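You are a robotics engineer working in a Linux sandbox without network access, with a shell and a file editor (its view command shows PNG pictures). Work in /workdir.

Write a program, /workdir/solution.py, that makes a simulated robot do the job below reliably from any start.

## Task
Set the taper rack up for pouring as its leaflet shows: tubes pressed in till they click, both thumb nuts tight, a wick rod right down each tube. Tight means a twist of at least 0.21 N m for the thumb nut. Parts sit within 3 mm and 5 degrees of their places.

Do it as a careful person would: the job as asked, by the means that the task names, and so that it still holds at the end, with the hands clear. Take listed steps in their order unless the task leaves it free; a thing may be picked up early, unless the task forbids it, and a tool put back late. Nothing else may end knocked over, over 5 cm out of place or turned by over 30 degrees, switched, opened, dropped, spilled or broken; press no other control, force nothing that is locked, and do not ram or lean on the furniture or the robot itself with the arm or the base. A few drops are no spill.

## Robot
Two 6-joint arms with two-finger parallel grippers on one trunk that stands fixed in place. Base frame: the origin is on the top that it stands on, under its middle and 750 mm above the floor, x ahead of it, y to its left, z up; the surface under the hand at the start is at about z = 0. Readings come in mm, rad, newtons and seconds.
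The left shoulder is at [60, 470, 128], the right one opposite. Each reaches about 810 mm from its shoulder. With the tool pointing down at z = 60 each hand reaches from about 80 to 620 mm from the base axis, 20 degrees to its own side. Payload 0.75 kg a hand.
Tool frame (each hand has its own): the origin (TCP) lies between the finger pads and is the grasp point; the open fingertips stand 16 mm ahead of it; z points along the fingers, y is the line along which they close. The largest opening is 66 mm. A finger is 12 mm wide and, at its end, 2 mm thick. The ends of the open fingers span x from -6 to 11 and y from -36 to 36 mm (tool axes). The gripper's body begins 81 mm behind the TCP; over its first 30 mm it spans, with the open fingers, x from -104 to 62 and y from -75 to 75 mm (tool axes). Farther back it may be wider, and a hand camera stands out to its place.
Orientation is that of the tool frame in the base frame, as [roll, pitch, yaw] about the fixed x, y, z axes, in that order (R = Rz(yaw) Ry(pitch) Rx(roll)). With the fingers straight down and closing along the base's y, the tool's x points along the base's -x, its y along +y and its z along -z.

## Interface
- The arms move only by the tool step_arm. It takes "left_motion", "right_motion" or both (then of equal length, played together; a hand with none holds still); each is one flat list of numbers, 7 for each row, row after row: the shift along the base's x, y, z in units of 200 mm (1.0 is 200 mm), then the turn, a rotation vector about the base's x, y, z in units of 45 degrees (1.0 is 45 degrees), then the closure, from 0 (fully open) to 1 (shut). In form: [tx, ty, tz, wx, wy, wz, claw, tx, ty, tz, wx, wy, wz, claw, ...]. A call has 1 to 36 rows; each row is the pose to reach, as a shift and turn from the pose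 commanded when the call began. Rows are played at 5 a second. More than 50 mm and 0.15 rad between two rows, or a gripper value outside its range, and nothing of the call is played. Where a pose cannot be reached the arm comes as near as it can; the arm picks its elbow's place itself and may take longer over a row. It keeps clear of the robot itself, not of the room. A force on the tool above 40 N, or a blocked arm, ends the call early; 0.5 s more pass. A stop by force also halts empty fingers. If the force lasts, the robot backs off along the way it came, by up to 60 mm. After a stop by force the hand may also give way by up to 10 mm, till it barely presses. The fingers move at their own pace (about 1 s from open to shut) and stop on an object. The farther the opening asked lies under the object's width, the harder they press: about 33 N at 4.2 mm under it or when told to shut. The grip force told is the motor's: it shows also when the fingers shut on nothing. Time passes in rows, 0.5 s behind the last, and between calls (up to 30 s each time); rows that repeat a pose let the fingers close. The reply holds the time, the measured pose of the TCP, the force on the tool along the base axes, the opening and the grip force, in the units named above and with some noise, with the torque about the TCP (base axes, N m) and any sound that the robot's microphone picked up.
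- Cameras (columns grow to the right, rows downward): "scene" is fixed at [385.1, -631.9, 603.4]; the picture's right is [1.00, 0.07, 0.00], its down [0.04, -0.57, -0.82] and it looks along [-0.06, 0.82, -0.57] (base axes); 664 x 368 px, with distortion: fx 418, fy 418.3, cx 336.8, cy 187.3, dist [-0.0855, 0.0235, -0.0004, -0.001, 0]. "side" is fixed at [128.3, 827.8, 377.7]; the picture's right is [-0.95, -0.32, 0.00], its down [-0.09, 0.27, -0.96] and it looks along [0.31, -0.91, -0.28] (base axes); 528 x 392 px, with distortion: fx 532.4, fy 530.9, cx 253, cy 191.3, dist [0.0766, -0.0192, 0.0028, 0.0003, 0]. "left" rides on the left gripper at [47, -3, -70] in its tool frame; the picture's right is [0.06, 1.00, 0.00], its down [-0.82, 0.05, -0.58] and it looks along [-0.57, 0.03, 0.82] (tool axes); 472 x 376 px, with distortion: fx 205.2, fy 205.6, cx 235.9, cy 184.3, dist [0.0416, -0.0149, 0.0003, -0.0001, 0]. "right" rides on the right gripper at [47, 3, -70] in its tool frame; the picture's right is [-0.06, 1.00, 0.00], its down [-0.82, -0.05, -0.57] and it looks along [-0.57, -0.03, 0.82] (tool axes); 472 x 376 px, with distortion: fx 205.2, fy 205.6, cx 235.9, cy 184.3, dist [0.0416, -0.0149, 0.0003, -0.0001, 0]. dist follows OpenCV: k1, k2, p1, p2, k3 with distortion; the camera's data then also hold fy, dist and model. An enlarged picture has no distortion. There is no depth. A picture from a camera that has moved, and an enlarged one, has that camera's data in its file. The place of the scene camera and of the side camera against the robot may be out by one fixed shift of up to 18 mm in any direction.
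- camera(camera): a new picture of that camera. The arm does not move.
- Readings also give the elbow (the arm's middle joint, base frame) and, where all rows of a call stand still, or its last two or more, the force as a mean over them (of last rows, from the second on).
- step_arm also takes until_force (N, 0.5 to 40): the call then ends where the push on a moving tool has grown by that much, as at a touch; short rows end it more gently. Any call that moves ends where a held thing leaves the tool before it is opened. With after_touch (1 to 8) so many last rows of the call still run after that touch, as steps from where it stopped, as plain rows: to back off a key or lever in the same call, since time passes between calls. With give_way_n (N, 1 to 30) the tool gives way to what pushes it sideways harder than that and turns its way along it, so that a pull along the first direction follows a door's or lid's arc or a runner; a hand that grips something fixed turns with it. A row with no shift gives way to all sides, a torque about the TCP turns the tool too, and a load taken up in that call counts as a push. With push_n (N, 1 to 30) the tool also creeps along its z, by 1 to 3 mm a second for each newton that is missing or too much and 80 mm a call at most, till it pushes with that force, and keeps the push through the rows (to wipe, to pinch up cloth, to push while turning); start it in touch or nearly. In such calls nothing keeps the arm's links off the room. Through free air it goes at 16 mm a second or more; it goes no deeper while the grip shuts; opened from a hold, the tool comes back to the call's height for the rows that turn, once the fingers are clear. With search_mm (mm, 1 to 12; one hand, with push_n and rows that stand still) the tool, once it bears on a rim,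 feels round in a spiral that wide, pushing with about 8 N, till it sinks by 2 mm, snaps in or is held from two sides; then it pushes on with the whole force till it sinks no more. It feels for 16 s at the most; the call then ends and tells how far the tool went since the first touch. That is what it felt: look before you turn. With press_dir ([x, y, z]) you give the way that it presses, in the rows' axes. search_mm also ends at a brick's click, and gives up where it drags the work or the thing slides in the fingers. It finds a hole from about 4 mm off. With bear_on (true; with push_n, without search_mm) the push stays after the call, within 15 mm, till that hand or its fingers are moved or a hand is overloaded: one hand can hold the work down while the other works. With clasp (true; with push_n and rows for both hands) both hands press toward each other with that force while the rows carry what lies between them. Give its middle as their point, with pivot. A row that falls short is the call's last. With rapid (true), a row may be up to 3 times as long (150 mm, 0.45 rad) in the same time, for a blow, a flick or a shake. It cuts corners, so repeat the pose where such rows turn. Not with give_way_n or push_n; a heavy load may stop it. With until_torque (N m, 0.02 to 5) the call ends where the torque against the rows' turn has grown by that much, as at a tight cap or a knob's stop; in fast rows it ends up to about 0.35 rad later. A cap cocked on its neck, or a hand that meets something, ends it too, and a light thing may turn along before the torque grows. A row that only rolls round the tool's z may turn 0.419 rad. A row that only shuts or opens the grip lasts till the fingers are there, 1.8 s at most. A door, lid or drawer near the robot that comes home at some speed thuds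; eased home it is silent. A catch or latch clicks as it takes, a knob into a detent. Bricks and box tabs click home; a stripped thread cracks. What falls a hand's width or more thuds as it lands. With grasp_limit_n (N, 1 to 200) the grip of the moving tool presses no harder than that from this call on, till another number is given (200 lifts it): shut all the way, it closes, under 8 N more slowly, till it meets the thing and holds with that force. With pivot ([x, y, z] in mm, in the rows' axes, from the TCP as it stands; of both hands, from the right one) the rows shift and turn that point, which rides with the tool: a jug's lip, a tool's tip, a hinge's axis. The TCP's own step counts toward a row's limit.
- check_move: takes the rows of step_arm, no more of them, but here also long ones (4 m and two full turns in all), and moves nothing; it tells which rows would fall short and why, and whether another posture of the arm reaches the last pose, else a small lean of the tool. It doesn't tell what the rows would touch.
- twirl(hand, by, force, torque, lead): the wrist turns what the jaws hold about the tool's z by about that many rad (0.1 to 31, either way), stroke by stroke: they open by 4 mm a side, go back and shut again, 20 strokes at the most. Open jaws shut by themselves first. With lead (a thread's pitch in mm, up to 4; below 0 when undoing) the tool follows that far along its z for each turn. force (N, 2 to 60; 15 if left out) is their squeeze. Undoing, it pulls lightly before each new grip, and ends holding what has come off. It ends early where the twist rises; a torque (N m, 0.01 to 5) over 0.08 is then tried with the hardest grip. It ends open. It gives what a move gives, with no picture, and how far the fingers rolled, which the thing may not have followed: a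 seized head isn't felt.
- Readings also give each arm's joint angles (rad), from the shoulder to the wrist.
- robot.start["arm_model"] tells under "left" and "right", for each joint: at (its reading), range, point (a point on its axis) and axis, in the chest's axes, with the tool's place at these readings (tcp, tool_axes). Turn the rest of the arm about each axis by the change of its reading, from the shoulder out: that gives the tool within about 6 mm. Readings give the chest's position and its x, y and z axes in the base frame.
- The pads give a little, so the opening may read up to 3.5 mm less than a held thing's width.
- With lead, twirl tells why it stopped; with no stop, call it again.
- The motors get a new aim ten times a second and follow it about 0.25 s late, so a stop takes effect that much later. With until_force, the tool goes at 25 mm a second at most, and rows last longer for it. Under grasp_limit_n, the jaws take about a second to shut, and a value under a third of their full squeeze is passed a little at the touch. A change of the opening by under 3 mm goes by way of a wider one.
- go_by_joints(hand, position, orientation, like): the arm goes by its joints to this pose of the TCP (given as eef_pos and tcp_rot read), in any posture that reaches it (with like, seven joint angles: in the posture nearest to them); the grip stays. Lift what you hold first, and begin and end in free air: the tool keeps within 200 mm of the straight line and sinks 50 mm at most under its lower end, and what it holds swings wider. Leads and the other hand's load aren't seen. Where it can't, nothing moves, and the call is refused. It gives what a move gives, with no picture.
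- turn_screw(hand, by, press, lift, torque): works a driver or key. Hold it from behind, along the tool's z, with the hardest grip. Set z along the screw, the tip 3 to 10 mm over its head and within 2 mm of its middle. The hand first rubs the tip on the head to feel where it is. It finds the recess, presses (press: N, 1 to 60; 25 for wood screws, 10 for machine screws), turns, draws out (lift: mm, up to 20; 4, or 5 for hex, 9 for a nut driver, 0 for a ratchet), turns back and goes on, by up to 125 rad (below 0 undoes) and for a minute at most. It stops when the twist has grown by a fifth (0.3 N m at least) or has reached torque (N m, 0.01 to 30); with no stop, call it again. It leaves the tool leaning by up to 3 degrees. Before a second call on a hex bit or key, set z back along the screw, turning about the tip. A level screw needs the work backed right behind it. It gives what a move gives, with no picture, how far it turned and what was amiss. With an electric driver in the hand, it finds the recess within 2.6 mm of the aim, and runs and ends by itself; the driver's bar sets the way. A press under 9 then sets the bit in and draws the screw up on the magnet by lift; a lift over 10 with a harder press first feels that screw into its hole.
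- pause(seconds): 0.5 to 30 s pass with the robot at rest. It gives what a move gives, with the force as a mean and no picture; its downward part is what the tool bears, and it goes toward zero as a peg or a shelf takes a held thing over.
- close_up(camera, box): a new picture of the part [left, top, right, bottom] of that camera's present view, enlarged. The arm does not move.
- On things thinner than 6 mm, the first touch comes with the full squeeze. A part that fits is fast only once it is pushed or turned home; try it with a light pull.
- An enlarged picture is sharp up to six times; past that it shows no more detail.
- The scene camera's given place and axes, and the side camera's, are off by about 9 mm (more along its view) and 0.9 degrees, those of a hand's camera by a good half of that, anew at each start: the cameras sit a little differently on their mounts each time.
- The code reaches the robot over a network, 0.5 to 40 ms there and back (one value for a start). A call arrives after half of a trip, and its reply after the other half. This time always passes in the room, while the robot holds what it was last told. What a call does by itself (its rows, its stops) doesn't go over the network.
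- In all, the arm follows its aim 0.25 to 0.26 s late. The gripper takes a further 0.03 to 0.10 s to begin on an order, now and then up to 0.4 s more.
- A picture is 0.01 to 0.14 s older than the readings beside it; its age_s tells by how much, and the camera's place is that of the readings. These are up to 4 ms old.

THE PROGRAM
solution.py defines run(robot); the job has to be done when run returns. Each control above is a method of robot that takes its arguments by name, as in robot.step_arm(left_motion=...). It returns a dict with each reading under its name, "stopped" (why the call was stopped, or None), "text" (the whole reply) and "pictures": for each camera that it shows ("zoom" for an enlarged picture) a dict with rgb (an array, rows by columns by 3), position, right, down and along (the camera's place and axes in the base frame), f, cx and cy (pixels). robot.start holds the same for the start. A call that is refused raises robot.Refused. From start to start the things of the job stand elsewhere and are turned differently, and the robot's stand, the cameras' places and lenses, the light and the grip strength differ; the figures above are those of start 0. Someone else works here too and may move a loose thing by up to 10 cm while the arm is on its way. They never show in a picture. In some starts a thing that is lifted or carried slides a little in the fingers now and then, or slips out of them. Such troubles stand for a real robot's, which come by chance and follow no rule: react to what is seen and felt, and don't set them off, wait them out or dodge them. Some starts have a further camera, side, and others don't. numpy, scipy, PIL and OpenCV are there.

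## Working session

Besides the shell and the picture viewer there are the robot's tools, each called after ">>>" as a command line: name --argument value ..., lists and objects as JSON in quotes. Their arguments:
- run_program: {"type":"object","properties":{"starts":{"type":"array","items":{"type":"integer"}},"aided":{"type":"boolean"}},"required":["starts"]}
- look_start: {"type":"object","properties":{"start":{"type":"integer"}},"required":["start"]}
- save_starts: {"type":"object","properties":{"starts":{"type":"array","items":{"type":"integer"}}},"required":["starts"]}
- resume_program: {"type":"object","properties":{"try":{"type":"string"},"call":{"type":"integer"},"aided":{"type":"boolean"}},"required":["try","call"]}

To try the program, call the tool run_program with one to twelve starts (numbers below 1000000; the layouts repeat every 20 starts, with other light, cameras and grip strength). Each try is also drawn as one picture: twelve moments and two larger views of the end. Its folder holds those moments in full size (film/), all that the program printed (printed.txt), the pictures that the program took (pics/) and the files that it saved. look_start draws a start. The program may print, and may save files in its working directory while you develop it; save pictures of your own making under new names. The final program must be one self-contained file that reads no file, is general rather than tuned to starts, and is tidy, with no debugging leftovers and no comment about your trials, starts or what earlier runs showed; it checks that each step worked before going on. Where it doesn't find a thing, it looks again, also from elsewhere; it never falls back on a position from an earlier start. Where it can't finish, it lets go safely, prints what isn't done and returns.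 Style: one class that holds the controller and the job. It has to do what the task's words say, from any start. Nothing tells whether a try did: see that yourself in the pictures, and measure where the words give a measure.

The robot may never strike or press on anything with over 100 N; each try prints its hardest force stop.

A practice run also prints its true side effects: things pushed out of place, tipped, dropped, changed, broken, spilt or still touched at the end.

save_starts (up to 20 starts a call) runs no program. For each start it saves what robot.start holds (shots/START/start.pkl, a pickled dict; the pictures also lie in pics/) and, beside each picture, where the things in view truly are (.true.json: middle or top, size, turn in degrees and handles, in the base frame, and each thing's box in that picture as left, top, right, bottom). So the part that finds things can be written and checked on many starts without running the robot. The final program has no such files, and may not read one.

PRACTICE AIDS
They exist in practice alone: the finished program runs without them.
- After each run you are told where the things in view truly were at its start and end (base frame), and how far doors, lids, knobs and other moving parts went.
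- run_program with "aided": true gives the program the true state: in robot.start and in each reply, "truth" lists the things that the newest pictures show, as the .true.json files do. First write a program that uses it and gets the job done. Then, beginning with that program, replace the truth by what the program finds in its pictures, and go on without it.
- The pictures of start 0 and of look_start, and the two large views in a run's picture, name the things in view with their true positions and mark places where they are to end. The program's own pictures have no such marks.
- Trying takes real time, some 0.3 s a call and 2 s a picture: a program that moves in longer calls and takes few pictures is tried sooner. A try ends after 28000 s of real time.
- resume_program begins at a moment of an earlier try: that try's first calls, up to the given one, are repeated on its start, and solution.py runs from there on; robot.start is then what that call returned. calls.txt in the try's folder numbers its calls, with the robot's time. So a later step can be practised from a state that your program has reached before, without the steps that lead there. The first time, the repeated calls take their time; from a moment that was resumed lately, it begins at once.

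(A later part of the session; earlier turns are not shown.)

```bash
cd /workdir; sed -n 200,430p src/5job.py
```

```text
            if not ahead:
                return True
            if self.step(arm, ahead, until_force=force)['stopped'] and here[2, 3] - self.tool(arm)[2, 3] < 6:
                break
        return self.tool(arm)[2, 3] < path[-1][2, 3] + 6

    def take_aim(self, arm):
        """Commands the pose that is read, so that the commanded axes are known exactly."""
        place, angles = self.sense(arm, 'eef_pos') + 8 * UP, self.sense(arm, 'tcp_rot')
        self.call('go_by_joints', hand=arm.hand, position=place.tolist(), orientation=angles.tolist(),
                  like=self.sense(arm, 'joint angles').tolist())
        arm.aim, arm.way = Rotation.from_euler('xyz', angles).as_matrix(), np.zeros(6)

    def roll(self, arm, angle, pace=0.41, **options):
        """Turns the last joint alone, clockwise as the hand sees it."""
        angles = np.linspace(0, angle, int(abs(angle) / pace) + 2)[1:]
        return self.play(arm, [np.r_[arm.aim[:, 2] * wrap(part), 0, 0, 0] for part in angles], **options)

    def jaws(self, arm, gap, **options):
        arm.claw = float(np.clip(1 - gap / 66, 0, 1))
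        if self.step(arm, [np.zeros(6)] * 2, **options)['stopped'] and gap > 0:
            self.step(arm, [np.zeros(6)] * 2)

    # Seeing

    def shoot(self, arm, points=None):
        """A picture of the hand's camera; given points in the base frame, an enlarged one round them."""
        if points is None:
            picture = self.call('camera', camera=arm.hand)['pictures'][arm.hand]
        else:
            size = np.array(arm.lens['rgb'].shape[1::-1])
            spots = np.clip(pixels(arm.lens, carry(inv(self.tool(arm) @ arm.mount), points)), 0, size)
            half = size * np.clip(((np.ptp(spots, axis=0) + 24) / size).max(), 1 / 6, 0.6) / 2
            middle = np.clip((spots.min(0) + spots.max(0)) / 2, half, size - half)
            corners = np.r_[middle - half, middle + half].astype(int).tolist()
            picture = self.call('close_up', camera=arm.hand, box=corners)['pictures']['zoom']
        shot = dict(picture, image=picture['rgb'].astype(np.float32), zoom=picture['f'] / arm.lens['f'],
                    arm=arm, read=self.read(arm), angles=self.angles(arm))
        shot['mask'], shot['camera'] = finger_mask(shot, arm.mount, self.sense(arm, 'finger_gap')), self.camera(shot)
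        return shot

    def camera(self, shot):
        return nudged(shot['read'], self.error(shot['arm'], shot['angles'])) @ shot['arm'].mount

    def fit(self, shape, expected, covs, shots, blockers=()):
        """The best fit of a shape near its expected pose in camera axes: pose, share of edges found, information.
        Each further covariance allows for a mishap, and its fit counts only if it is clearly better."""
        best = None
        for cov in covs:
            starts = [expected] + search(shape, expected, cov, shots[0], blockers, self.rng)
            fit = max((refine(shape, start, expected, cov, shots[:1], blockers) for start in starts), key=lambda fit: fit[1])
            if len(shots) > 1:
                fit = refine(shape, fit[0], expected, cov, shots, blockers)
            if best is None or fit[1] > best[1] + 0.05:
                best = fit
        return best

    def calibrate(self, arm):
        """Finds how the camera sits on the hand from the outline of the open fingers."""
        tips = carry(self.tool(arm), [(8, -45, 16), (8, 45, 16), (-10, 0, -10)])
        shots = [dict(shot, mask=shot['mask'] & False) for shot in (self.shoot(arm), self.shoot(arm, tips))]
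        cov = adjoint(arm.mount) @ spread(0.4, (4, 4, 8)) @ adjoint(arm.mount).T
        seen, share, _ = self.fit(finger_shape(66), inv(arm.mount), [cov], shots)
        if share > 0.7:
            arm.mount = inv(seen)
        return share > 0.7

    def where(self, thing):
        return flat(*self.state[thing.index])

    def whole(self, thing):
        """A thing's shape with the solids of the parts that stand in it."""
        shape = thing.shape
        for slot in thing.filled:
            shape = joined(shape, thing.part.shape, slot, False)
        return shape

    def known(self, but=None):
        return [thing for thing in self.things if thing is not but and thing.pose is not None]

    def extent(self, thing):
        return carry(self.where(thing), surface(self.whole(thing)[1]))

    def blockers(self, shot, but=None):
        """What may hide edges in a shot: solids, their pose in camera axes, and a margin."""
        arm, to_camera = shot['arm'], inv(self.camera(shot))
        found = [(self.whole(thing)[1], to_camera @ self.where(thing), 1.0) for thing in self.known(but)]
        return found + ([(arm.load.part.shape[1], inv(arm.mount) @ arm.load.held, 1.5)] if arm.load else [])

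    def suppose(self, thing, place, doubt):
        """Starts a thing's estimate afresh."""
        self.state[thing.index] = place
        self.cov[thing.index, :] = self.cov[:, thing.index] = 0
        self.cov[thing.index, thing.index] = np.diag(np.square(doubt))

    def locate(self, thing, shots):
        """Fits a thing in shots from one pose, and learns its place and the arm's flaws from that."""
        arm, where = shots[0]['arm'], self.where(thing)
        camera, jacobian = self.camera(shots[0]), forward(arm, shots[0]['angles'])[1]
        from_tool = adjoint(inv(where) @ pose(shots[0]['read'][:3, 3]))
        effect = np.zeros((6, len(self.state)))
        effect[:, arm.flaws] = -from_tool @ jacobian @ flaw_effects(jacobian)
        effect[:, thing.index] = adjoint(pose(axes=where[:3, :3].T))[:, [3, 4, 2]]
        cov = effect @ self.cov @ effect.T + from_tool @ spread(0.2, 0.7) @ from_tool.T
        expected = inv(camera) @ where
        covs = [cov, cov + SLID] if thing.period > 2 else [cov]
        seen, share, information = self.fit(self.whole(thing), expected, covs, shots, self.blockers(shots[0], thing))
        change = twist_of(inv(expected) @ seen)
        if share < (0.63 if thing.name == 'nut' else 0.55) or change @ np.linalg.solve(cov, change) > 45:
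            return False
        self.state = self.state + self.cov @ effect.T @ np.linalg.solve(cov, change)
        gain = np.linalg.solve(np.eye(6) + information @ cov, information)
        self.cov = self.cov - self.cov @ effect.T @ gain @ effect @ self.cov
        thing.pose = self.camera(shots[0]) @ seen
        return True

    def look(self, arm, thing, focus=None):
        """Locates a thing from where the hand is; returns the shots, or None if it is not where it was."""
        self.cov[thing.index, thing.index] += np.diag([2, 2, 0.015]) ** 2
        shots = [self.shoot(arm), self.shoot(arm, self.extent(thing) if focus is None else focus)]
        return shots if self.locate(thing, shots) else None

    def spot(self, shape, expected, covs, shots, but=None):
        """Pose of a part in the base frame, and the share of its edges found."""
        camera = self.camera(shots[0])
        seen, share, _ = self.fit(shape, inv(camera) @ expected, covs, shots, self.blockers(shots[0], but))
        return camera @ seen, share

    def standing(self, block, shots):
        """The parts that stand in a block, as (slot, pose), the clearest first."""
        filled, found, lean = block.filled, [], 1.5 if block.part is ROD else 0.7
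        for slot in block.slots:
            cov = about(UP * (block.size[2] - slot[2]), spread((lean, lean, 0.01), (0.6, 0.6, 0.5)))
            block.filled = [other for other in block.slots if other != slot]
            where, share = self.spot(block.part.shape, block.pose @ pose(slot), [cov], shots)
            if share > 0.54 and (block.part is not ROD or shows_colour(shots[-1], ROD, where)):
                found.append((share, slot, where))
        block.filled = filled
        return [entry[1:] for entry in sorted(found, key=lambda entry: -entry[0])]

    def view(self, arm, point, distance, azimuth, tilt=0.0):
        """Brings a point into the free part of the hand's picture, leaning as little as the reach allows."""
        axes, aim = tool_axes(azimuth, tilt), arm.mount[:3, 3] + distance * unit(np.array([-0.2, 0, 1]))
        goal = leaned(arm, pose(point - axes @ aim, axes), aim, 570)
        if not arm.load:
            self.rise(arm)
            arm.claw = 0.0
        self.fly(arm, self.aloft(arm, goal))

    def view_thing(self, arm, thing):
        x, y, yaw = self.state[thing.index]
        point = np.array([x, y, thing.focus])
        azimuth = bearing(arm, point)
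        if thing.period > 2:
            azimuth += wrap(yaw + np.pi / 2 - azimuth, np.pi)
        self.view(arm, point, 240, azimuth)

    def nearest_arm(self, point):
        return min(self.arms, key=lambda arm: reach(arm, point))

    def overview(self, hand, x, y, tilt):
        arm, axes = getattr(self, hand), tool_axes(0, tilt * DEG)
        self.rise(arm)
        self.travel(arm, leaned(arm, pose(np.array([x, y, 400]) - axes @ arm.mount[:3, 3], axes)))
        return self.shoot(arm)

    def room_round(self, thing, point):
        """Level distance from a point to the nearest known thing but this one."""
        return min([footprint_gap(other, self.where(other), [point])[0] for other in self.known(thing)], default=np.inf)

    def pick_out(self, thing, shots, arm=None):
        """Takes a close look at the likeliest sightings of a thing till one fits it."""
        tried = []
        for _, x, y, yaw in sorted((seen for shot in shots for seen in sightings(shot, self.camera(shot), thing)), reverse=True):
            point = np.array([x, y, 0])
            if len(tried) == 3 or any(np.hypot(x - u, y - v) < 25 for u, v in tried) or self.room_round(thing, point) < 12:
                continue
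            tried.append((x, y))
            looker = arm or self.nearest_arm(point)
            self.suppose(thing, (x, y, yaw), (20, 20, 0.12))
            self.view_thing(looker, thing)
            shot, known = self.shoot(looker), (self.state.copy(), self.cov.copy())
            if self.locate(thing, [shot]) and self.room_round(thing, self.where(thing)[:3, 3]) > 8:
                if not thing.filled or self.standing(thing, [shot, self.shoot(looker, self.extent(thing))]):
                    thing.home = self.where(thing)
                    return True
            (self.state, self.cov), thing.pose = known, None
        return False

    def find(self, thing, shots=(), arm=None):
        """Finds a thing in the given shots, or else in new ones from above the whole table."""
        thing.pose = None
        if self.pick_out(thing, shots, arm):
            return
        for hand, *place in SURVEY + FURTHER_SURVEY:
            self.park(self.other(getattr(self, hand)))
            if self.pick_out(thing, [self.overview(hand, *place)], arm):
                return
        raise RuntimeError(f'the {thing.name} is not to be seen')

    def inspect(self, arm, thing):
        """Close shots of a thing, after finding it again if it has been moved."""
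        for _ in range(3):
            if thing.pose is not None:
                self.view_thing(arm, thing)
                shots = self.look(arm, thing)
                if shots:
                    return shots
            point = self.where(thing)[:3, 3]
            self.view(arm, point, 400, bearing(arm, point))
            self.find(thing, [self.shoot(arm)], arm)
        raise RuntimeError(f'the {thing.name} does not show clearly')

    def survey(self):
        shots = []
        for arm in self.arms:
            self.rise(arm)
        for hand, *place in SURVEY:
            shots.append(self.overview(hand, *place))
            arm = shots[-1]['arm']
            if not arm.calibrated:
                arm.calibrated = self.calibrate(arm)
        self.find(self.rack, shots, self.left)
        self.find(self.tube_block, shots[:2], self.left)
        self.inspect(self.right, self.rack)
        self.find(self.rod_block, shots[2:], self.right)
        for thing in [self.trough] + self.nuts:
            self.find(thing, shots)
        self.area = np.percentile(np.vstack([self.extent(thing) for thing in self.things])[:, :2], (0, 100), 0)
```

```bash
cd /workdir; cat src/6steps.py
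```

```text
    # Planning where the hand goes

    def obstacles(self, but=None, axis=None):
        """Points on the robot and the things, but for one thing and for what is gripped at an upright axis."""
        points = np.vstack([self.body] + [self.extent(thing) for thing in self.known(but)])
        return points if axis is None else points[np.linalg.norm(points[:, :2] - axis[:2], axis=1) > 13]

    def best_pose(self, arm, poses, gap, points, most=580, height=0):
        """Of (cost, pose) pairs, the cheapest one that the arm reaches, also that much higher, with room for the hand."""
        best = np.inf, None
        for cost, goal in sorted(poses, key=lambda pair: pair[0]):
            length = stretch(arm, raised(goal, height))
            cost += max(0, length - 555) / 40
            if length < most and cost < best[0]:
                near = points[np.linalg.norm(points - goal[:3, 3], axis=1) < 230]
                room = min(clearance(raised(goal, z), gap, near) for z in (0, 12, 30, 60))
                cost += max(0, 9 - room) / 3 + 10 * (room < 1)
                if cost < best[0]:
                    angles, miss = posture(arm, goal)
                    cost += 3 * max(0, 0.4 - angles[WRIST])
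                    if miss < 1 and angles[ELBOW] < 2.75 and cost < best[0]:
                        best = cost, goal
        return best

    def around(self, arm, point, tilts, span=150):
        """(cost, pose) pairs for the TCP at a point, facing all ways, with these tilts in degrees."""
        return [(abs(off) / 120 + tilt / 40, pose(point, tool_axes(bearing(arm, point) + off * DEG, tilt * DEG)))
                for tilt in tilts for off in range(-span, span + 1, 10)]

    def facing(self, arm, poses):
        """(cost, pose) pairs that favour the camera's side of the hand turned toward the shoulder."""
        return [(abs(wrap(heading(-goal[:3, 0]) - bearing(arm, goal[:3, 3]))) / 2, goal) for goal in poses]

    def upright(self, arm, goal, seat):
        """The tool pose nearest to goal that holds the part along the seat's z with its tip at the seat."""
        axis = goal[:3, :3] @ arm.load.held[:3, 2]
        axes = turn(unit(np.cross(axis, seat[:3, 2])) * np.arccos(min(1, axis @ seat[:3, 2]))) @ goal[:3, :3]
        return pose(seat[:3, 3] - axes @ self.tip(arm), axes)

    # Gripping and carrying

    def grasp(self, arm, goal, gap, part, where, thing=None, doubt=spread(0.6, 1.8)):
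        """Comes down on a part that is at pose where, shuts the fingers and checks what they hold."""
        grip, low = inv(where) @ goal, carry(goal, 16 * UP)[2] < 12
        hold = grip[:3, 3] if thing else UP * grip[2, 3]
        arm.claw = 1 - gap / 66
        self.approach(arm, leaned(arm, raised(goal, 45)))
        shots, cov = [self.shoot(arm), self.shoot(arm, carry(where, surface(part.shape[1])))], about(hold, doubt)
        seen, share = self.spot(part.shape, where, [cov, cov + SLID] if part is TROUGH else [cov], shots, thing)
        if share < 0.45 or np.linalg.norm(carry(seen, hold) - carry(where, hold)) > 5 * np.sqrt(doubt[3, 3]):
            raise RuntimeError(f'the {part.name} is no longer where it was seen')
        goal = pose(carry(seen, grip[:3, 3]), turn(UP * apart(where, seen)[2]) @ goal[:3, :3])
        self.settle(arm, leaned(arm, raised(goal, 34)), (0, 0, 0), 1.0)
        stopped, miss = self.travel(arm, goal, 6, until_force=10)['stopped'], apart(goal, self.tool(arm))[3:]
        if stopped and miss[2] > 4:
            raise RuntimeError('the fingers met something on the way down')
        if np.linalg.norm(miss[:2]) > 2.5 and not stopped and not low:
            self.settle(arm, goal, (0, 0, 0), 1.3)
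        self.jaws(arm, 0, grasp_limit_n=200)
        if not part.width - 5.5 < self.sense(arm, 'finger_gap') < part.width + 2:
            raise RuntimeError(f'the fingers did not shut on the {part.name}')
        held = inv(self.tool(arm)) @ seen
        held[1, 3] -= carry(held, hold)[1]
        arm.load = SimpleNamespace(part=part, held=held, source=self.tool(arm), tries=0)

    def lift(self, arm, height):
        self.travel(arm, leaned(arm, raised(self.tool(arm), height), self.tip(arm), 595), 7)

    def carrier(self):
        return next((arm for arm in self.arms if arm.load), None)

    def check_load(self, arm, shots, cov, swing=7):
        """Measures how the part lies in the fingers, where it may have slid, or swung by some degrees."""
        load, to_part = arm.load, adjoint(inv(arm.load.held))
        cov = about(inv(load.held)[:3, 3], cov)
        covs = [cov, cov + to_part @ spread((0, swing, 0), (6, 0, 9)) @ to_part.T]
        seen, share, _ = self.fit(load.part.shape, inv(arm.mount) @ load.held, covs, shots)
        if share > 0.45:
            load.held = arm.mount @ seen

    def check_lean(self, arm):
        """Shows a tube or rod to the other hand's camera: from the side its lean in the fingers is plain to see."""
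        load, other, side = arm.load, self.other(arm), np.sign(arm.shoulder[1])
        self.fly(arm, self.aloft(arm, pose((290, 90 * side, 0), tool_axes(0, lean_of(load.held)))))
        where, axes = self.tool(arm) @ load.held, tool_axes(side * np.pi / 2, 35 * DEG)
        middle, other.claw = carry(where, load.part.middle), 0.0
        self.travel(other, pose(middle + (0, -290 * side, 70) - axes @ other.mount[:3, 3], axes))
        shots = [self.shoot(other), self.shoot(other, middle + surface([drum(0, 0, -70, 70, 35)]))]
        to_part = adjoint(inv(load.held))
        seen, share = self.spot(load.part.shape, where, [to_part @ spread((0.7, 6, 0.3), 4) @ to_part.T], shots[::-1])
        if share > 0.4:
            load.held = pose(axes=turn([0, lean_of(inv(self.tool(arm)) @ seen) - lean_of(load.held), 0]) ) @ load.held

    def shoot_load(self, arm):
        return self.shoot(arm, carry(self.tool(arm) @ arm.load.held, surface(arm.load.part.shape[1])))

    def release(self, arm, gap, height=45):
        arm.load = None
        self.jaws(arm, gap)
        self.lift(arm, height)

    def set_down(self, arm, goal, height=15):
        """Lowers the load toward a tool pose till it stands on something, and lets go. Returns the part's pose."""
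        self.fly(arm, leaned(arm, raised(goal, height + 5), self.tip(arm)), until_force=8)
        self.settle(arm, raised(goal, height), self.tip(arm), 1.0)
        self.sink(arm, height + 13, 5)
        where = self.tool(arm) @ arm.load.held
        self.release(arm, min(66, arm.load.part.width + 14))
        return where

    def free_places(self, arms):
        """Places on the table with room all round and in easy reach of these arms, the best first."""
        points = self.obstacles()
        places = np.array([(x, y, 0) for x in range(140, 381, 30) for y in np.arange(*self.area[:, 1] + (80, -80), 30)])
        room = np.array([(np.linalg.norm(points[:, :2] - place[:2], axis=1) - points[:, 2] * 0.7).min() for place in places])
        lengths = np.array([reach(arm, places) for arm in arms])
        merit = np.minimum(room, 70) - np.maximum(np.abs(lengths - 400) - 130, 0).sum(0) - lengths.sum(0) / 100
        return places[np.argsort(-merit)]

    # The rack: drawn a little toward the robot where its posts or holes are out of easy reach

    def on_rack(self, x, z):
        return self.rack.pose @ pose((x, 0, z))

    def add_to_rack(self, part, x, z):
        self.rack.shape = joined(self.rack.shape, part.shape, (x, 0, z))

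    def look_at_rack(self, arm, focus=None):
        shots = self.look(arm, self.rack, focus)
        if not shots:
            self.inspect(arm, self.rack)
            raise RuntimeError('the rack was not where it had been seen')
        return shots

    def check_seat(self, arm, part, x, z, cov):
        """The pose of a part that should sit on the rack at x and z, or None if it does not show near there."""
        seat = self.on_rack(x, z)
        corners = surface(part.shape[1])
        corners = corners[corners[:, 2] > -40]
        shots = [self.shoot(arm), self.shoot(arm, carry(seat, np.vstack([corners + 25 * UP, 1.5 * corners])))]
        where, share = self.spot(part.shape, seat, [cov], shots[::-1])
        return where if (shows_colour(shots[1], part, where) if part is ROD else share > 0.5) else None

    def strain(self, where):
        """By how much the work on a rack that stands there lies beyond the arms' easy reach."""
        posts, holes = (carry(where, [(x, 0, 0) for x in xs]) for xs in (POSTS, HOLES))
        rods = self.where(self.rod_block)[:3, 3]
        far = [np.min([reach(arm, posts) for arm in self.arms], 0).max(), reach(self.left, holes).max(),
               np.min([np.maximum(reach(arm, holes), reach(arm, rods)) for arm in self.arms], 0).max()]
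        return np.maximum(np.array(far) - (527, 605, 700), 0) @ (2, 1, 1)

    def plan_swing(self):
        """The post to draw and the rack's pose once it has swung round its other end; None to leave the rack."""
        rack, here, points = self.rack, self.where(self.rack), self.obstacles(but=self.rack)
        points = np.vstack([points, carry(self.where(self.trough), [(0, -45, 0), (0, 45, 0)])])
        gap = footprint_gap(rack, here, points).min()
        plans = [(self.strain(here) - 30, None)]
        for x, way in itertools.product(POSTS, (-1, 1)):
            heel = here @ pose((-1.1 * x, 0, 0))
            for angle in range(2, 25):
                there = heel @ flat(0, 0, way * angle * DEG) @ inv(heel) @ here
                off, room = apart(rack.home, there), footprint_gap(rack, there, points).min()
                if room < min(gap, 4) or np.linalg.norm(off[3:]) > 43 or abs(off[2]) > 24 * DEG:
                    break
                plans.append((self.strain(there) + 0.3 * angle + 0.8 * max(0, min(gap, 20) - room), (x, there)))
        return min(plans, key=lambda plan: plan[0])[1]

    def plan_post(self, arm, x):
        point = self.on_rack(x, 46)[:3, 3]
        return self.best_pose(arm, self.around(arm, point, range(10, 46, 5), 90), 44, self.obstacles(axis=point), height=45)

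    def swing_rack(self):
        rack = self.rack
        for _ in range(3):
            plan = self.plan_swing()
            if plan is None:
                return
            arm = min(self.arms, key=lambda arm: self.plan_post(arm, plan[0])[0])
            self.inspect(arm, rack)
            x, place = self.plan_swing() or plan
            pick = self.plan_post(arm, x)[1]
            if pick is None:
                return
            self.grasp(arm, pick, 44, SimpleNamespace(name='rack', shape=rack.shape, width=16), rack.pose, rack)
            held, arm.load = arm.load.held, None
            goal = raised(place @ inv(held), 2)
            for _ in range(3):
                left = apart(self.tool(arm), goal)
                if np.linalg.norm(left[3:5]) < 4 or self.step(arm, np.linspace(0 * left, left, 16)[1:], until_force=25)['stopped']:
                    break
            change = apart(self.where(rack), self.tool(arm) @ held)[[3, 4, 2]]
            self.suppose(rack, self.state[rack.index] + change, (8, 8, 0.08))
            self.release(arm, 60)
            self.inspect(arm, rack)

    # Parts that have fallen

    def scan(self, part, point, distance, radius):
        """Likely poses of a fallen part round a point, as (score, pose), and the two shots that show them."""
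        arm, shots = self.nearest_arm(point), []
        for side in (-1, 1):
            self.view(arm, point, distance, bearing(arm, point) + side * 35 * DEG, 15 * DEG)
            size = radius + np.ptp(part.profile[:, 0]) / 2
            shots.append(self.shoot(arm, point + surface([box([-size] * 3, (size, size, 0))]) if size < 120 else None))
        bodies = [(self.whole(thing)[1], self.where(thing)) for thing in self.known()]
        return resting_poses(part, shots, bodies, point, radius + abs(part.skin[0, 2] - part.middle[2]), self.rng), shots

    def confirm(self, part, point):
        """The pose of a fallen part that shows clearly from both sides near a point, else None."""
        found, shots = self.scan(part, point, 230, 25)
        best = 0.62, None
        for score, where in found[:5]:
            cov = about(part.middle, spread((3, 3, 0.01), 3))
            fits = [self.spot(part.shape, where, [cov], [shot]) for shot in shots]
            share = (sum(fit[1] for fit in fits) + min(fit[1] for fit in fits)) / 3 + (score - found[0][0]) / 2
            if score > 0.17 and share > best[0]:
                best = share, fits[0][0] @ twisted(twist_of(inv(fits[0][0]) @ fits[1][0]) / 2)
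        return best[1]

    def seek(self, part, everywhere=True):
        """The pose of a fallen part, looked for where it was lost and then all over the table; None if unseen."""
        start, tried = self.lost.get(part.name, np.r_[self.area.mean(0), 0]), []
        points = [np.array([x, y, 0]) for x in (130, 280, 430) for y in np.linspace(*self.area[:, 1], 5)]
        for point in [start] + everywhere * sorted(points, key=lambda point: np.linalg.norm(point - start)):
            limit = len(tried) + 3
            for score, where in self.scan(part, point, 350, 150)[0]:
                middle = carry(where, part.middle)
                if score > 0.13 and len(tried) < limit and all(np.linalg.norm((middle - other)[:2]) > 25 for other in tried):
                    tried.append(middle)
                    where = self.confirm(part, middle)
                    if where is not None:
                        self.lost[part.name] = carry(where, part.middle) * (1, 1, 0)
                        return where
        return None

    def grips(self, part, where, lean, hold, gap, rolls=range(0, 360, 12)):
        """(cost, pose) pairs for the hand across a part that lies anyhow. lean: the tool's tilt were the part upright.
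        The fingertips stay above the part's underside, and the hand above the table and among the job's things."""
        where, found = along(where[:3, 3], where[:3, 2]), []
        point = carry(where, UP * hold)
        floor = point[2] - part.width / 2 * np.hypot(*where[:2, 2]) - 20 * max(0, abs(where[2, 2]) - 0.7)
        for roll in rolls:
            axes = where[:3, :3] @ tool_axes(roll * DEG, lean * DEG)
            if axes[2, 2] < -0.7:
                ends = [(x, y, 16) for x in (-3, 9) for y in (-gap / 2, gap / 2)] @ axes.T
                back = max(0, max(floor, 0) + 0.5 - point[2] - ends[:, 2].min()) / -axes[2, 2]
                goal = pose(point - back * axes[:, 2], axes)
                corners = hand_corners(goal)
                beyond = np.r_[corners[:, :2] - self.area[1], self.area[0] - corners[:, :2] - (200, 0)].max()
                if back < 14 and corners[:, 2].min() > 6:
                    found.append((max(0, beyond) / 15 + 3 * abs(axes[2, 1]) + back / 14, goal))
        return found

    def plan_grip(self, arm, part, where, choices):
        """Cost and tool pose of the best grip on a fallen part, of choices of (cost, lean, hold)."""
        gap = part.width + 16
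        poses = [(cost + more + abs(wrap(heading(-goal[:3, 0]) - bearing(arm, goal[:3, 3]))) / 4, goal)
                 for cost, lean, hold in choices for more, goal in self.grips(part, where, lean, hold, gap)]
        return self.best_pose(arm, poses, gap, self.obstacles(), 590, 45)

    def pick_up(self, arm, part, where, goal):
        self.grasp(arm, goal, part.width + 16, part, where, doubt=spread((1.5, 1.5, 0.01), 3))
        arm.load.source = None
        self.lift(arm, 45)

    def plan_shift(self, part, where):
        """Cost, arm and tool pose for taking a fallen part anyhow: a nut nearly along its axis, others across it."""
        choices = [(abs(lean) / 10 if part is NUT else abs(abs(lean) - 90) / 20, lean, hold)
                   for lean in range(-145, 146, 5 if part is NUT else 15) for hold in part.holds]
        plans = [(*self.plan_grip(arm, part, where, choices), arm) for arm in self.arms]
        return min(plans, key=lambda plan: plan[0] + reach(plan[2], where[:3, 3]) / 200)

    def lay_down(self, arm, taker, choice=None):
        """Sets the load on a free place: a nut as upright as the hand can lean, a tube or rod on its side and
        so turned that the arm taker can grip it with this choice of (lean, hold)."""
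        part, held, points = arm.load.part, arm.load.held, self.obstacles()
        lean, poses = lean_of(held), []
        tilt = np.clip(lean if part is NUT else lean - np.sign(lean) * np.pi / 2, -38 * DEG, 38 * DEG)
        for place, off in itertools.product(self.free_places([arm, taker])[:16 if choice else 4], range(-160, 161, 20)):
            goal = pose(axes=tool_axes(bearing(arm, place) + off * DEG, tilt))
            core = carry(goal @ held, part.profile[:, :1] * UP)
            lowest = (core[:, 2] - part.profile[:, 1] * np.hypot(*(goal @ held)[:2, 2])).min()
            goal = pose(place - carry(goal @ held, part.middle) * (1, 1, 0) - UP * lowest) @ goal
            ends = carry(goal @ held, np.linspace(*part.profile[[0, -1], 0], 7)[:, None] * UP) * (1, 1, 0)
            cost = abs(off) / 120 + max(0, 45 - np.linalg.norm((points[:, None] - ends)[..., :2], axis=2).min()) / 5
            if choice:
                lying = along(ends[0] + UP * part.width / 2, unit(ends[0] - ends[-1]))
                grips = self.grips(part, lying, *choice, part.width + 16, (0, 180))
                cost += min(12, self.best_pose(taker, grips, part.width + 16, points, 570, 45)[0])
            poses.append((cost, goal))
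        goal = self.best_pose(arm, poses, part.width + 14, points, 590, 45)[1]
        if goal is None:
            raise RuntimeError(f'there is no place to set the {part.name} down')
        self.lost[part.name] = carry(goal @ held, part.middle) * (1, 1, 0)
        return self.set_down(arm, goal)

    def put_back(self, arm):
        """Returns the load to where it stood, or lays it down if it was picked up from a fall."""
        if arm.load.source is None:
            self.lay_down(arm, arm)
        else:
            self.set_down(arm, arm.load.source, 40)
```

```bash
cd /workdir; cat src/7more.py
```

```text
    # Tubes and rods: taken from their block, or from where they have fallen

    def plan_pick(self, arm, part, places, tilt):
        """Cost, number and tool pose of the handiest of these upright parts, for a tool at this tilt."""
        plans = []
        for k, where in enumerate(places):
            poses = self.around(arm, carry(where, UP * part.holds[0]), [tilt])
            cost, goal = self.best_pose(arm, poses, part.gaps[0], self.obstacles(axis=where[:3, 3]), 590, 40)
            plans.append((cost + reach(arm, where[:3, 3]) / 200, k, goal))
        return min(plans, key=lambda plan: plan[0])

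    def plan_hole(self, arm, part, holes, tilt, hold):
        """Cost, x and tool pose for letting go, at one of the holes, of a part held at this tilt and height."""
        plans, points = [], self.obstacles()
        for x in holes:
            poses = self.around(arm, carry(self.where(self.rack), (x, 0, part.level + hold)), [tilt], part.span)
            cost, goal = self.best_pose(arm, poses, part.gaps[1], points, part.most, part.headroom)
            plans.append((cost + 3 * (x != holes[0]), x, goal))
        return min(plans, key=lambda plan: plan[0])

    def plan_fetch(self, block, x):
        """The arm and the tilt for bringing a part from its block to a hole."""
        part, best = block.part, (np.inf, self.nearest_arm(self.where(block)[:3, 3]), block.part.tilts[0])
        places = [self.where(block) @ pose(slot) for slot in block.filled or block.slots]
        for arm, tilt in itertools.product(self.arms, part.tilts):
            cost = self.plan_hole(arm, part, [x], tilt, part.holds[0])[0]
            if cost < best[0]:
                best = min(best, (cost + self.plan_pick(arm, part, places, tilt)[0], arm, tilt), key=lambda plan: plan[0])
        return best[1:]

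    def retrieve(self, part, holes, last):
        """Takes up a fallen part so that it can go into one of the holes, if need be after laying it in the open.
        Unless it is the last, it is left for later if it is hard to find or to get at."""
        hold = part.holds[:2][-1]
        choices = {arm.hand: [(self.plan_hole(arm, part, holes, tilt, hold)[0], tilt, hold) for tilt in part.tilts]
                   for arm in self.arms}
        for _ in range(3):
            where = self.seek(part, last)
            if where is None:
                return False
            cost, goal, arm = min(((*self.plan_grip(arm, part, where, choices[arm.hand]), arm) for arm in self.arms),
                                  key=lambda plan: plan[0])
            if cost < 10:
                self.pick_up(arm, part, where, goal)
                return True
            cost, goal, arm = self.plan_shift(part, where)
            if goal is None or cost > 10 and not last:
                return False
            self.pick_up(arm, part, where, goal)
            taker = min(self.arms, key=lambda arm: choices[arm.hand][-1][0])
            self.lay_down(arm, taker, (part.tilts[-1], hold))
        return False

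    def fetch(self, block, holes):
        part, (arm, tilt) = block.part, self.plan_fetch(block, holes[0])
        found = self.standing(block, self.inspect(arm, block))[:len(holes)]
        if len(found) == len(holes):
            self.lost.pop(part.name, None)
        if len(found) in (0, len(holes)) or part.name in self.lost:
            block.filled = [slot for slot, _ in found]
        if (part.name in self.lost or not found) and self.retrieve(part, holes, not found):
            return
        if not found:
            raise RuntimeError(f'no further {part.name} is to be had')
        _, k, pick = self.plan_pick(arm, part, [where for _, where in found], tilt)
        if pick is None:
            raise RuntimeError(f'the {block.name} is out of reach')
        others = [slot for slot in block.filled if slot != found[k][0]]
        block.filled = others
        try:
            self.grasp(arm, pick, part.gaps[0], part, found[k][1])
        finally:
            block.filled = others if arm.load else others + [found[k][0]]
        self.lift(arm, 45)

    def take(self, block, done):
        """Sees to it that a hand holds a tube or rod; returns the arm, a hole that is not done and the pose for it."""
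        arm = self.nearest_arm(self.where(block)[:3, 3])
        holes = sorted(set(HOLES) - set(done), key=lambda x: -reach(arm, carry(self.where(self.rack), (x, 0, 0))))
        if not self.carrier():
            self.fetch(block, holes)
        arm = self.carrier()
        if arm.load.source is None or arm.load.tries:
            self.check_lean(arm)
        _, x, goal = self.plan_hole(arm, block.part, holes, lean_of(arm.load.held) / DEG, inv(arm.load.held)[2, 3])
        if goal is None:
            self.put_back(arm)
            raise RuntimeError(f'the rack is out of reach with the {block.part.name} held like this')
        return arm, x, goal

    # Tubes

    def set_tube(self):
        if not self.carrier():
            self.swing_rack()
        arm, x, goal = self.take(self.tube_block, self.tubes_in)
        seat, ahead = self.where(self.rack) @ pose((x, 0, BASE_TOP)), unit(goal[:3, 0] * (-1, -1, 0))
        over = leaned(arm, self.upright(arm, goal, raised(seat, 28)), self.tip(arm))
        backs = np.linspace(0, 2 * max(0, lean_of(arm.load.held) / DEG - 25), 4)
        view = self.best_pose(arm, [(-back / 20, pose(-back * ahead) @ over) for back in backs], 22, self.obstacles(), 600)[1]
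        self.fly(arm, over if view is None else view, until_force=10)
        shots = self.look_at_rack(arm, carry(seat, surface([box((-50, -50, 0), (50, 50, 0)), drum(0, 0, 0, 125, 12)])))
        self.check_load(arm, shots, spread((3, 3, 0.01), (2, 2, 6)))
        seat, latched = pose(ahead * (0, 0, 2.5, -2.5, 5, -5)[arm.load.tries % 6]) @ self.on_rack(x, BASE_TOP), self.latched
        if np.linalg.norm((carry(self.tool(arm), self.tip(arm)) - seat[:3, 3])[:2]) > 12:
            self.travel(arm, leaned(arm, self.upright(arm, goal, raised(seat, 20)), self.tip(arm)), 10, until_force=10)
        self.settle(arm, self.upright(arm, goal, raised(seat, 4)), self.tip(arm))
        arm.load.tries += 1
        for depth, force in ((26, 9), (8, 12)):
            self.sink(arm, depth, force)
            if self.latched > latched:
                self.tubes_in.append(x)
                self.add_to_rack(TUBE, x, TUBE_TOP)
                return self.release(arm, TUBE.gaps[1])
        raise RuntimeError('the tube does not click in')

    def press_tubes(self):
        """Presses on the tubes, by their rim or their rod, till all that were heard to pop out have clicked again."""
        tips = np.array([3.0, 0.0, 16.0])
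        for x in list(dict.fromkeys(self.rods_in[::-1] + self.tubes_in[::-1])) * 2:
            if self.latched >= len(self.tubes_in):
                return
            top, gap = (ROD_TOP, 2) if x in self.rods_in else (TUBE_TOP, 13)
            arm = self.nearest_arm(self.on_rack(x, 0)[:3, 3])
            self.inspect(arm, self.rack)
            point = self.on_rack(x, top + 3)[:3, 3]
            poses = [(cost, goal @ pose(-tips)) for cost, goal in self.around(arm, point, range(0, 31, 3), 90)]
            goal = self.best_pose(arm, poses, gap, self.obstacles(axis=point), 590, 12)[1]
            if goal is None:
                raise RuntimeError('a tube is out of reach')
            arm.claw = 1 - gap / 66
            self.fly(arm, leaned(arm, raised(goal, 25), tips))
            self.settle(arm, raised(goal, 9), tips)
            self.sink(arm, 24, 11)
            self.lift(arm, 40)
        if self.latched < len(self.tubes_in):
            raise RuntimeError('a tube that has popped out does not click in again')

    # Trough

    def plan_ends(self, arm, where, held):
        """Cost and tool pose for a trough that lies like this in the fingers to be there, either way round."""
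        poses = self.facing(arm, [where @ flat(0, 0, yaw) @ inv(held) for yaw in (0, np.pi)])
        high = where[2, 3] > 50
        return self.best_pose(arm, poses, 60, self.obstacles(but=self.trough) - 50 * UP * high, 580, 45 * high)

    def plan_trough(self, arms, where):
        """The arm and its pose for taking the trough from there, such that it can also set it on the rack."""
        plans = []
        for arm, tilt in itertools.product(arms, (0, 8, 16, 24)):
            held = inv(pose((0, 0, 21), tool_axes(0, tilt * DEG)))
            cost, pick = self.plan_ends(arm, where, held)
            plans.append((cost + self.plan_ends(arm, raised(self.where(self.rack), SHOULDER_TOP), held)[0] + tilt / 30, arm, pick))
        cost, arm, pick = min(plans, key=lambda plan: plan[0])
        if np.isinf(cost):
            raise RuntimeError('the trough is out of reach')
        return arm, pick

    def take_trough(self, arm, where):
        self.grasp(arm, self.plan_trough([arm], where)[1], 62, TROUGH, where, self.trough)
        self.trough.pose = None
        self.lift(arm, 45)

    def check_trough(self, arm):
        """Tells whether the trough lies on the posts' shoulders; one that sits higher on the rack is taken up again."""
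        where = self.check_seat(arm, TROUGH, 0, SHOULDER_TOP, spread((3, 4, 1.5), (3, 3, 8)))
        if where is None:
            return False
        off = carry(inv(self.on_rack(0, SHOULDER_TOP)) @ where, [(x, 0, 0) for x in POSTS]) - np.outer(POSTS, (1, 0, 0))
        if np.abs(off).max() > 3:
            self.take_trough(arm, where)
            return False
        self.add_to_rack(TROUGH, 0, SHOULDER_TOP)
        self.trough_on, self.rack.focus = True, 80
        return True

    def set_trough(self):
        trough = self.trough
        if trough.pose is None and not self.carrier():
            arm = self.nearest_arm(self.rack.pose[:3, 3])
            self.view(arm, self.on_rack(0, SHOULDER_TOP)[:3, 3], 220, bearing(arm, self.rack.pose[:3, 3]))
            if self.check_trough(arm):
                return
            if not arm.load:
                self.suppose(trough, (*self.lost.pop('trough', self.rack.pose[:3, 3])[:2], 0), (50, 50, 1))
                self.inspect(self.nearest_arm(self.where(trough)[:3, 3]), trough)
        if not self.carrier():
            arm = self.plan_trough(self.arms, self.where(trough))[0]
            self.inspect(arm, trough)
            self.take_trough(arm, trough.pose)
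        arm, ends = self.carrier(), [(x, 0, 0) for x in POSTS]
        self.check_load(arm, self.inspect(arm, self.rack)[:1], spread((0.5, 3, 0.5), (2, 0.5, 2)))
        held, seat = arm.load.held, self.on_rack(0, SHOULDER_TOP)
        goals = self.facing(arm, [seat @ flat(0, 0, yaw) @ inv(held) for yaw in (0, np.pi)])
        goal = self.best_pose(arm, goals, 60, self.obstacles() - 50 * UP, 605, 30)[1]
        if goal is None:
            self.put_back(arm)
            raise RuntimeError('the rack is out of reach with the trough held like this')
        self.fly(arm, raised(goal, 36))
        self.settle(arm, raised(goal, 27), carry(held, ends), 0.6)
        self.sink(arm, 18, 6)
        if carry(inv(seat) @ self.tool(arm) @ held, ends)[:, 2].max() > 14:
            raise RuntimeError('the trough does not go down over the studs')
        self.release(arm, 62)
        if not self.check_trough(arm):
            raise RuntimeError('the trough does not lie on the posts')

    # Thumb nuts

    def plan_nut(self, arm, nut, tilts):
        poses = self.around(arm, carry(nut.pose, (0, 0, 20.5)), tilts)
        return self.best_pose(arm, poses, 42, self.obstacles(but=nut), 595, 20)

    def take_nut(self, arm, nut, tilts):
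        self.inspect(arm, nut)
        goal = self.plan_nut(arm, nut, tilts)[1]
        if goal is None:
            raise RuntimeError('a nut is out of reach')
        self.grasp(arm, goal, 42, NUT, nut.pose, nut)
        nut.pose = None
        self.lift(arm, 45)

    def note_nut(self, where):
        nut = next(nut for nut in self.nuts if nut.pose is None)
        self.suppose(nut, (*where[:2, 3], 0), (4, 4, 0.1))
        nut.pose = self.where(nut)
        self.lost.pop('nut', None)
        return nut

    def right_nut(self, taker, last):
        """Finds a fallen nut and, grip by grip, stands it upright on the table."""
        for _ in range(6):
            where = self.seek(NUT, last)
            if where is None:
                return
            if where[2, 2] > 0.97 and abs(where[2, 3]) < 5:
                self.note_nut(where)
                return
            _, goal, arm = self.plan_shift(NUT, where)
            if goal is None:
                return
            self.pick_up(arm, NUT, where, goal)
            self.lay_down(arm, taker)

    def fetch_nut(self, arm):
        """Takes a nut straight from above; one that cannot be had like that is first set down in the open."""
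        known = sum(nut.pose is not None for nut in self.nuts)
        if known + len(self.nuts_on) < len(POSTS) and ('nut' in self.lost or not known):
            self.right_nut(arm, not known)
        rated = [(self.plan_nut(arm, nut, [0])[0], reach(arm, nut.pose[:3, 3]), nut) for nut in self.nuts if nut.pose is not None]
        if not rated:
            raise RuntimeError('no further nut is to be had')
        cost, _, nut = min(rated, key=lambda entry: 1000 * (entry[0] > 4) + entry[1])
        if cost > 4:
            tilts = range(0, 31, 10)
            helper = min(self.arms, key=lambda helper: self.plan_nut(helper, nut, tilts)[0])
            self.take_nut(helper, nut, tilts)
            nut = self.note_nut(self.lay_down(helper, arm))
        self.take_nut(arm, nut, [0])

    def face_stud(self, arm, x):
        """Looks at a stud from close by; returns the hand's azimuth for the work on it."""
        top = carry(self.where(self.rack), (x, 0, STUD_TOP))
        azimuth = bearing(arm, top) + wrap(heading(self.where(self.rack)[:3, 1]) - bearing(arm, top), np.pi)
        self.view(arm, top, 150, azimuth)
        self.take_aim(arm)
        self.look_at_rack(arm, top + surface([box((-40, -40, -12), (40, 40, -12))]))
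        return azimuth

    def over_stud(self, arm, x, z):
        return carry(inv(self.on_rack(x, z)) @ self.tool(arm), self.tip(arm))[2]

    def start_nut(self, arm, x):
        """Puts a nut on the plain end of a stud; returns the height of its underside."""
        azimuth = self.face_stud(arm, x)
        self.check_load(arm, [self.shoot_load(arm)], spread((2, 2, 0.01), 2))
        goal = self.upright(arm, pose(axes=tool_axes(azimuth)), self.on_rack(x, STUD_TOP))
        if goal[2, 2] > -np.cos(8 * DEG):
            self.lay_down(arm, arm)
            raise RuntimeError('the nut has swung in the fingers')
        self.travel(arm, leaned(arm, raised(goal, 14), self.tip(arm), 605), 10)
        self.settle(arm, raised(goal, 4), self.tip(arm), 0.6)
        self.sink(arm, 14, 6, 0.8)
        if self.over_stud(arm, x, STUD_TOP) > -2.2:
            raise RuntimeError('the nut does not go on its stud')
        self.nuts_on.append(x)
        arm.load = None
        return STUD_TOP - 4

    def resume_nut(self, arm, x):
        """Brings the open fingers round a nut that is on its stud; returns the height of its underside."""
        azimuth = self.face_stud(arm, x)
        where = self.check_seat(arm, NUT, x, PLATE_TOP + 4, spread((2, 2, 0.01), (1, 1, 5)))
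        if where is None:
            self.nuts_on.remove(x)
            self.lost['nut'] = self.on_rack(x, 0)[:3, 3]
            raise RuntimeError('the nut is no longer on its stud')
        goal, arm.claw = pose(carry(where, 20.5 * UP), tool_axes(azimuth)), 1 - 42 / 66
        self.travel(arm, leaned(arm, raised(goal, 25), self.tip(arm), 605), 10)
        self.settle(arm, goal, self.tip(arm), 0.6)
        return carry(inv(self.rack.pose), where[:3, 3])[2]

    def wrist_room(self, arm, way):
        """How far the last joint can still turn clockwise (way 1) or back (way -1), with that sign."""
        return 2.8 * way - np.sign(arm.axes[ROLL] @ arm.tool[:3, 2]) * self.angles(arm)[ROLL]

    def new_grip(self, arm, x, bottom, force):
        """Opens, winds the wrist back, follows the nut down and grips it with that force."""
        self.jaws(arm, 42)
        self.roll(arm, self.wrist_room(arm, -1))
        self.step(arm, [np.r_[np.zeros(5), -np.clip(self.over_stud(arm, x, bottom + 4.5), -1.0, 2.2)]])
        self.jaws(arm, 0, grasp_limit_n=force)
        if not 23 < self.sense(arm, 'finger_gap') < 31:
            raise RuntimeError('the nut is not between the fingers')

    def tighten(self, arm):
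        """Turns in small steps till the twist is well over the mark or the pads slip; returns the twist in N m."""
        twists = [0.0]
        while len(twists) < 16 and max(twists) < 0.37 and (len(twists) < 6 or max(twists) > 0.12):
            self.play(arm, [np.r_[arm.aim[:, 2] * angle, 0, 0, 0] for angle in (0.02, 0.04, 0.04, 0.04, 0.04)])
            twists.append(self.sense(arm, 'moment')[2])
        return np.mean(sorted(twists)[-2:]) - WRIST_FRICTION

    def run_down(self, arm, x, bottom):
        """Spins a nut down with a light grip, stroke by stroke, and tightens it with the full grip."""
        self.jaws(arm, 0, grasp_limit_n=10)
        for _ in range(14):
            angle, near = self.wrist_room(arm, 1), bottom < PLATE_TOP + 2
            stopped = self.roll(arm, angle, **({'until_torque': 0.1} if near else {}))['stopped']
            bottom -= angle * PITCH / (2 * np.pi)
            if stopped or bottom < PLATE_TOP - 0.3:
                self.new_grip(arm, x, PLATE_TOP, 200)
                if self.tighten(arm) > TIGHT:
                    return self.release(arm, 44)
            self.new_grip(arm, x, max(bottom - 0.5, PLATE_TOP), 10)
        raise RuntimeError('the nut does not get tight')

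    def set_nut(self):
        free = set(self.nuts_on if len(self.nuts_on) > len(self.nuts_tight) else POSTS) - set(self.nuts_tight)
        x = min(free, key=lambda x: reach(self.left, carry(self.where(self.rack), (x, 0, 0))))
        arm = self.nearest_arm(carry(self.where(self.rack), (x, 0, 0)))
        if self.carrier() and not arm.load:
            self.lay_down(self.carrier(), arm)
        if x not in self.nuts_on and not arm.load:
            self.fetch_nut(arm)
        self.run_down(arm, x, self.resume_nut(arm, x) if x in self.nuts_on else self.start_nut(arm, x))
        where = self.check_seat(arm, NUT, x, PLATE_TOP, spread((1, 1, 0.01), (1, 1, 5)))
        if where is None or carry(inv(self.rack.pose), where[:3, 3])[2] > PLATE_TOP + 2.5:
            raise RuntimeError('the nut does not sit on the trough')
        self.nuts_tight.append(x)
        self.add_to_rack(NUT, x, PLATE_TOP)

    # Wick rods

    def check_rod(self, arm, x):
        """Tells whether a rod is right down the tube at x; one that stands higher is drawn out again."""
        where = self.check_seat(arm, ROD, x, ROD_TOP, spread((2, 2, 0.01), (2.5, 2.5, 7)))
        if where is None:
            return False
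        if carry(inv(self.rack.pose), where[:3, 3])[2] < ROD_TOP + 6:
            self.rods_in.append(x)
            self.add_to_rack(ROD, x, ROD_TOP)
            return True
        pick = min((self.plan_pick(arm, ROD, [where], tilt) for tilt in ROD.tilts), key=lambda plan: plan[0])[2]
        if pick is not None:
            self.grasp(arm, pick, ROD.gaps[1], ROD, where)
            arm.load.source = None
            self.lift(arm, 90)
        return False

    def set_rod(self):
        if 'rod' in self.lost and not self.carrier():
            arm = self.nearest_arm(self.rack.pose[:3, 3])
            self.inspect(arm, self.rack)
            if any(not arm.load and self.check_rod(arm, x) for x in HOLES if x not in self.rods_in):
                return
        arm, x, goal = self.take(self.rod_block, self.rods_in)
        tilt = min(lean_of(arm.load.held), 35 * DEG)
        self.view(arm, carry(self.where(self.rack), (x, 0, TUBE_TOP)), 185 / np.cos(tilt + 0.2), heading(goal[:3, 2]), tilt)
        self.check_load(arm, [self.look_at_rack(arm)[0], self.shoot_load(arm)], spread((0.6, 0.6, 0.01), (1, 1, 3)), 0)
        goal, held = self.upright(arm, goal, self.on_rack(x, TUBE_TOP)), arm.load.held
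        path = [leaned(arm, raised(goal, z), carry(held, (0, 0, -ROD_LENGTH - 0.7 * min(z, 0))), 572)
                for z in np.linspace(14, ROD.level - ROD_LENGTH - TUBE_TOP, 19)]
        self.fly(arm, leaned(arm, raised(path[0], 18), self.tip(arm)))
        self.settle(arm, path[0], self.tip(arm), 1.0)
        arm.load.tries += 1
        if not self.descend(arm, path, 8):
            raise RuntimeError('the rod met something on the way down')
        self.release(arm, ROD.gaps[1])
        if not self.check_rod(arm, x):
            self.lost['rod'] = self.on_rack(x, 0)[:3, 3]
            raise RuntimeError('the rod is not down its tube')
```

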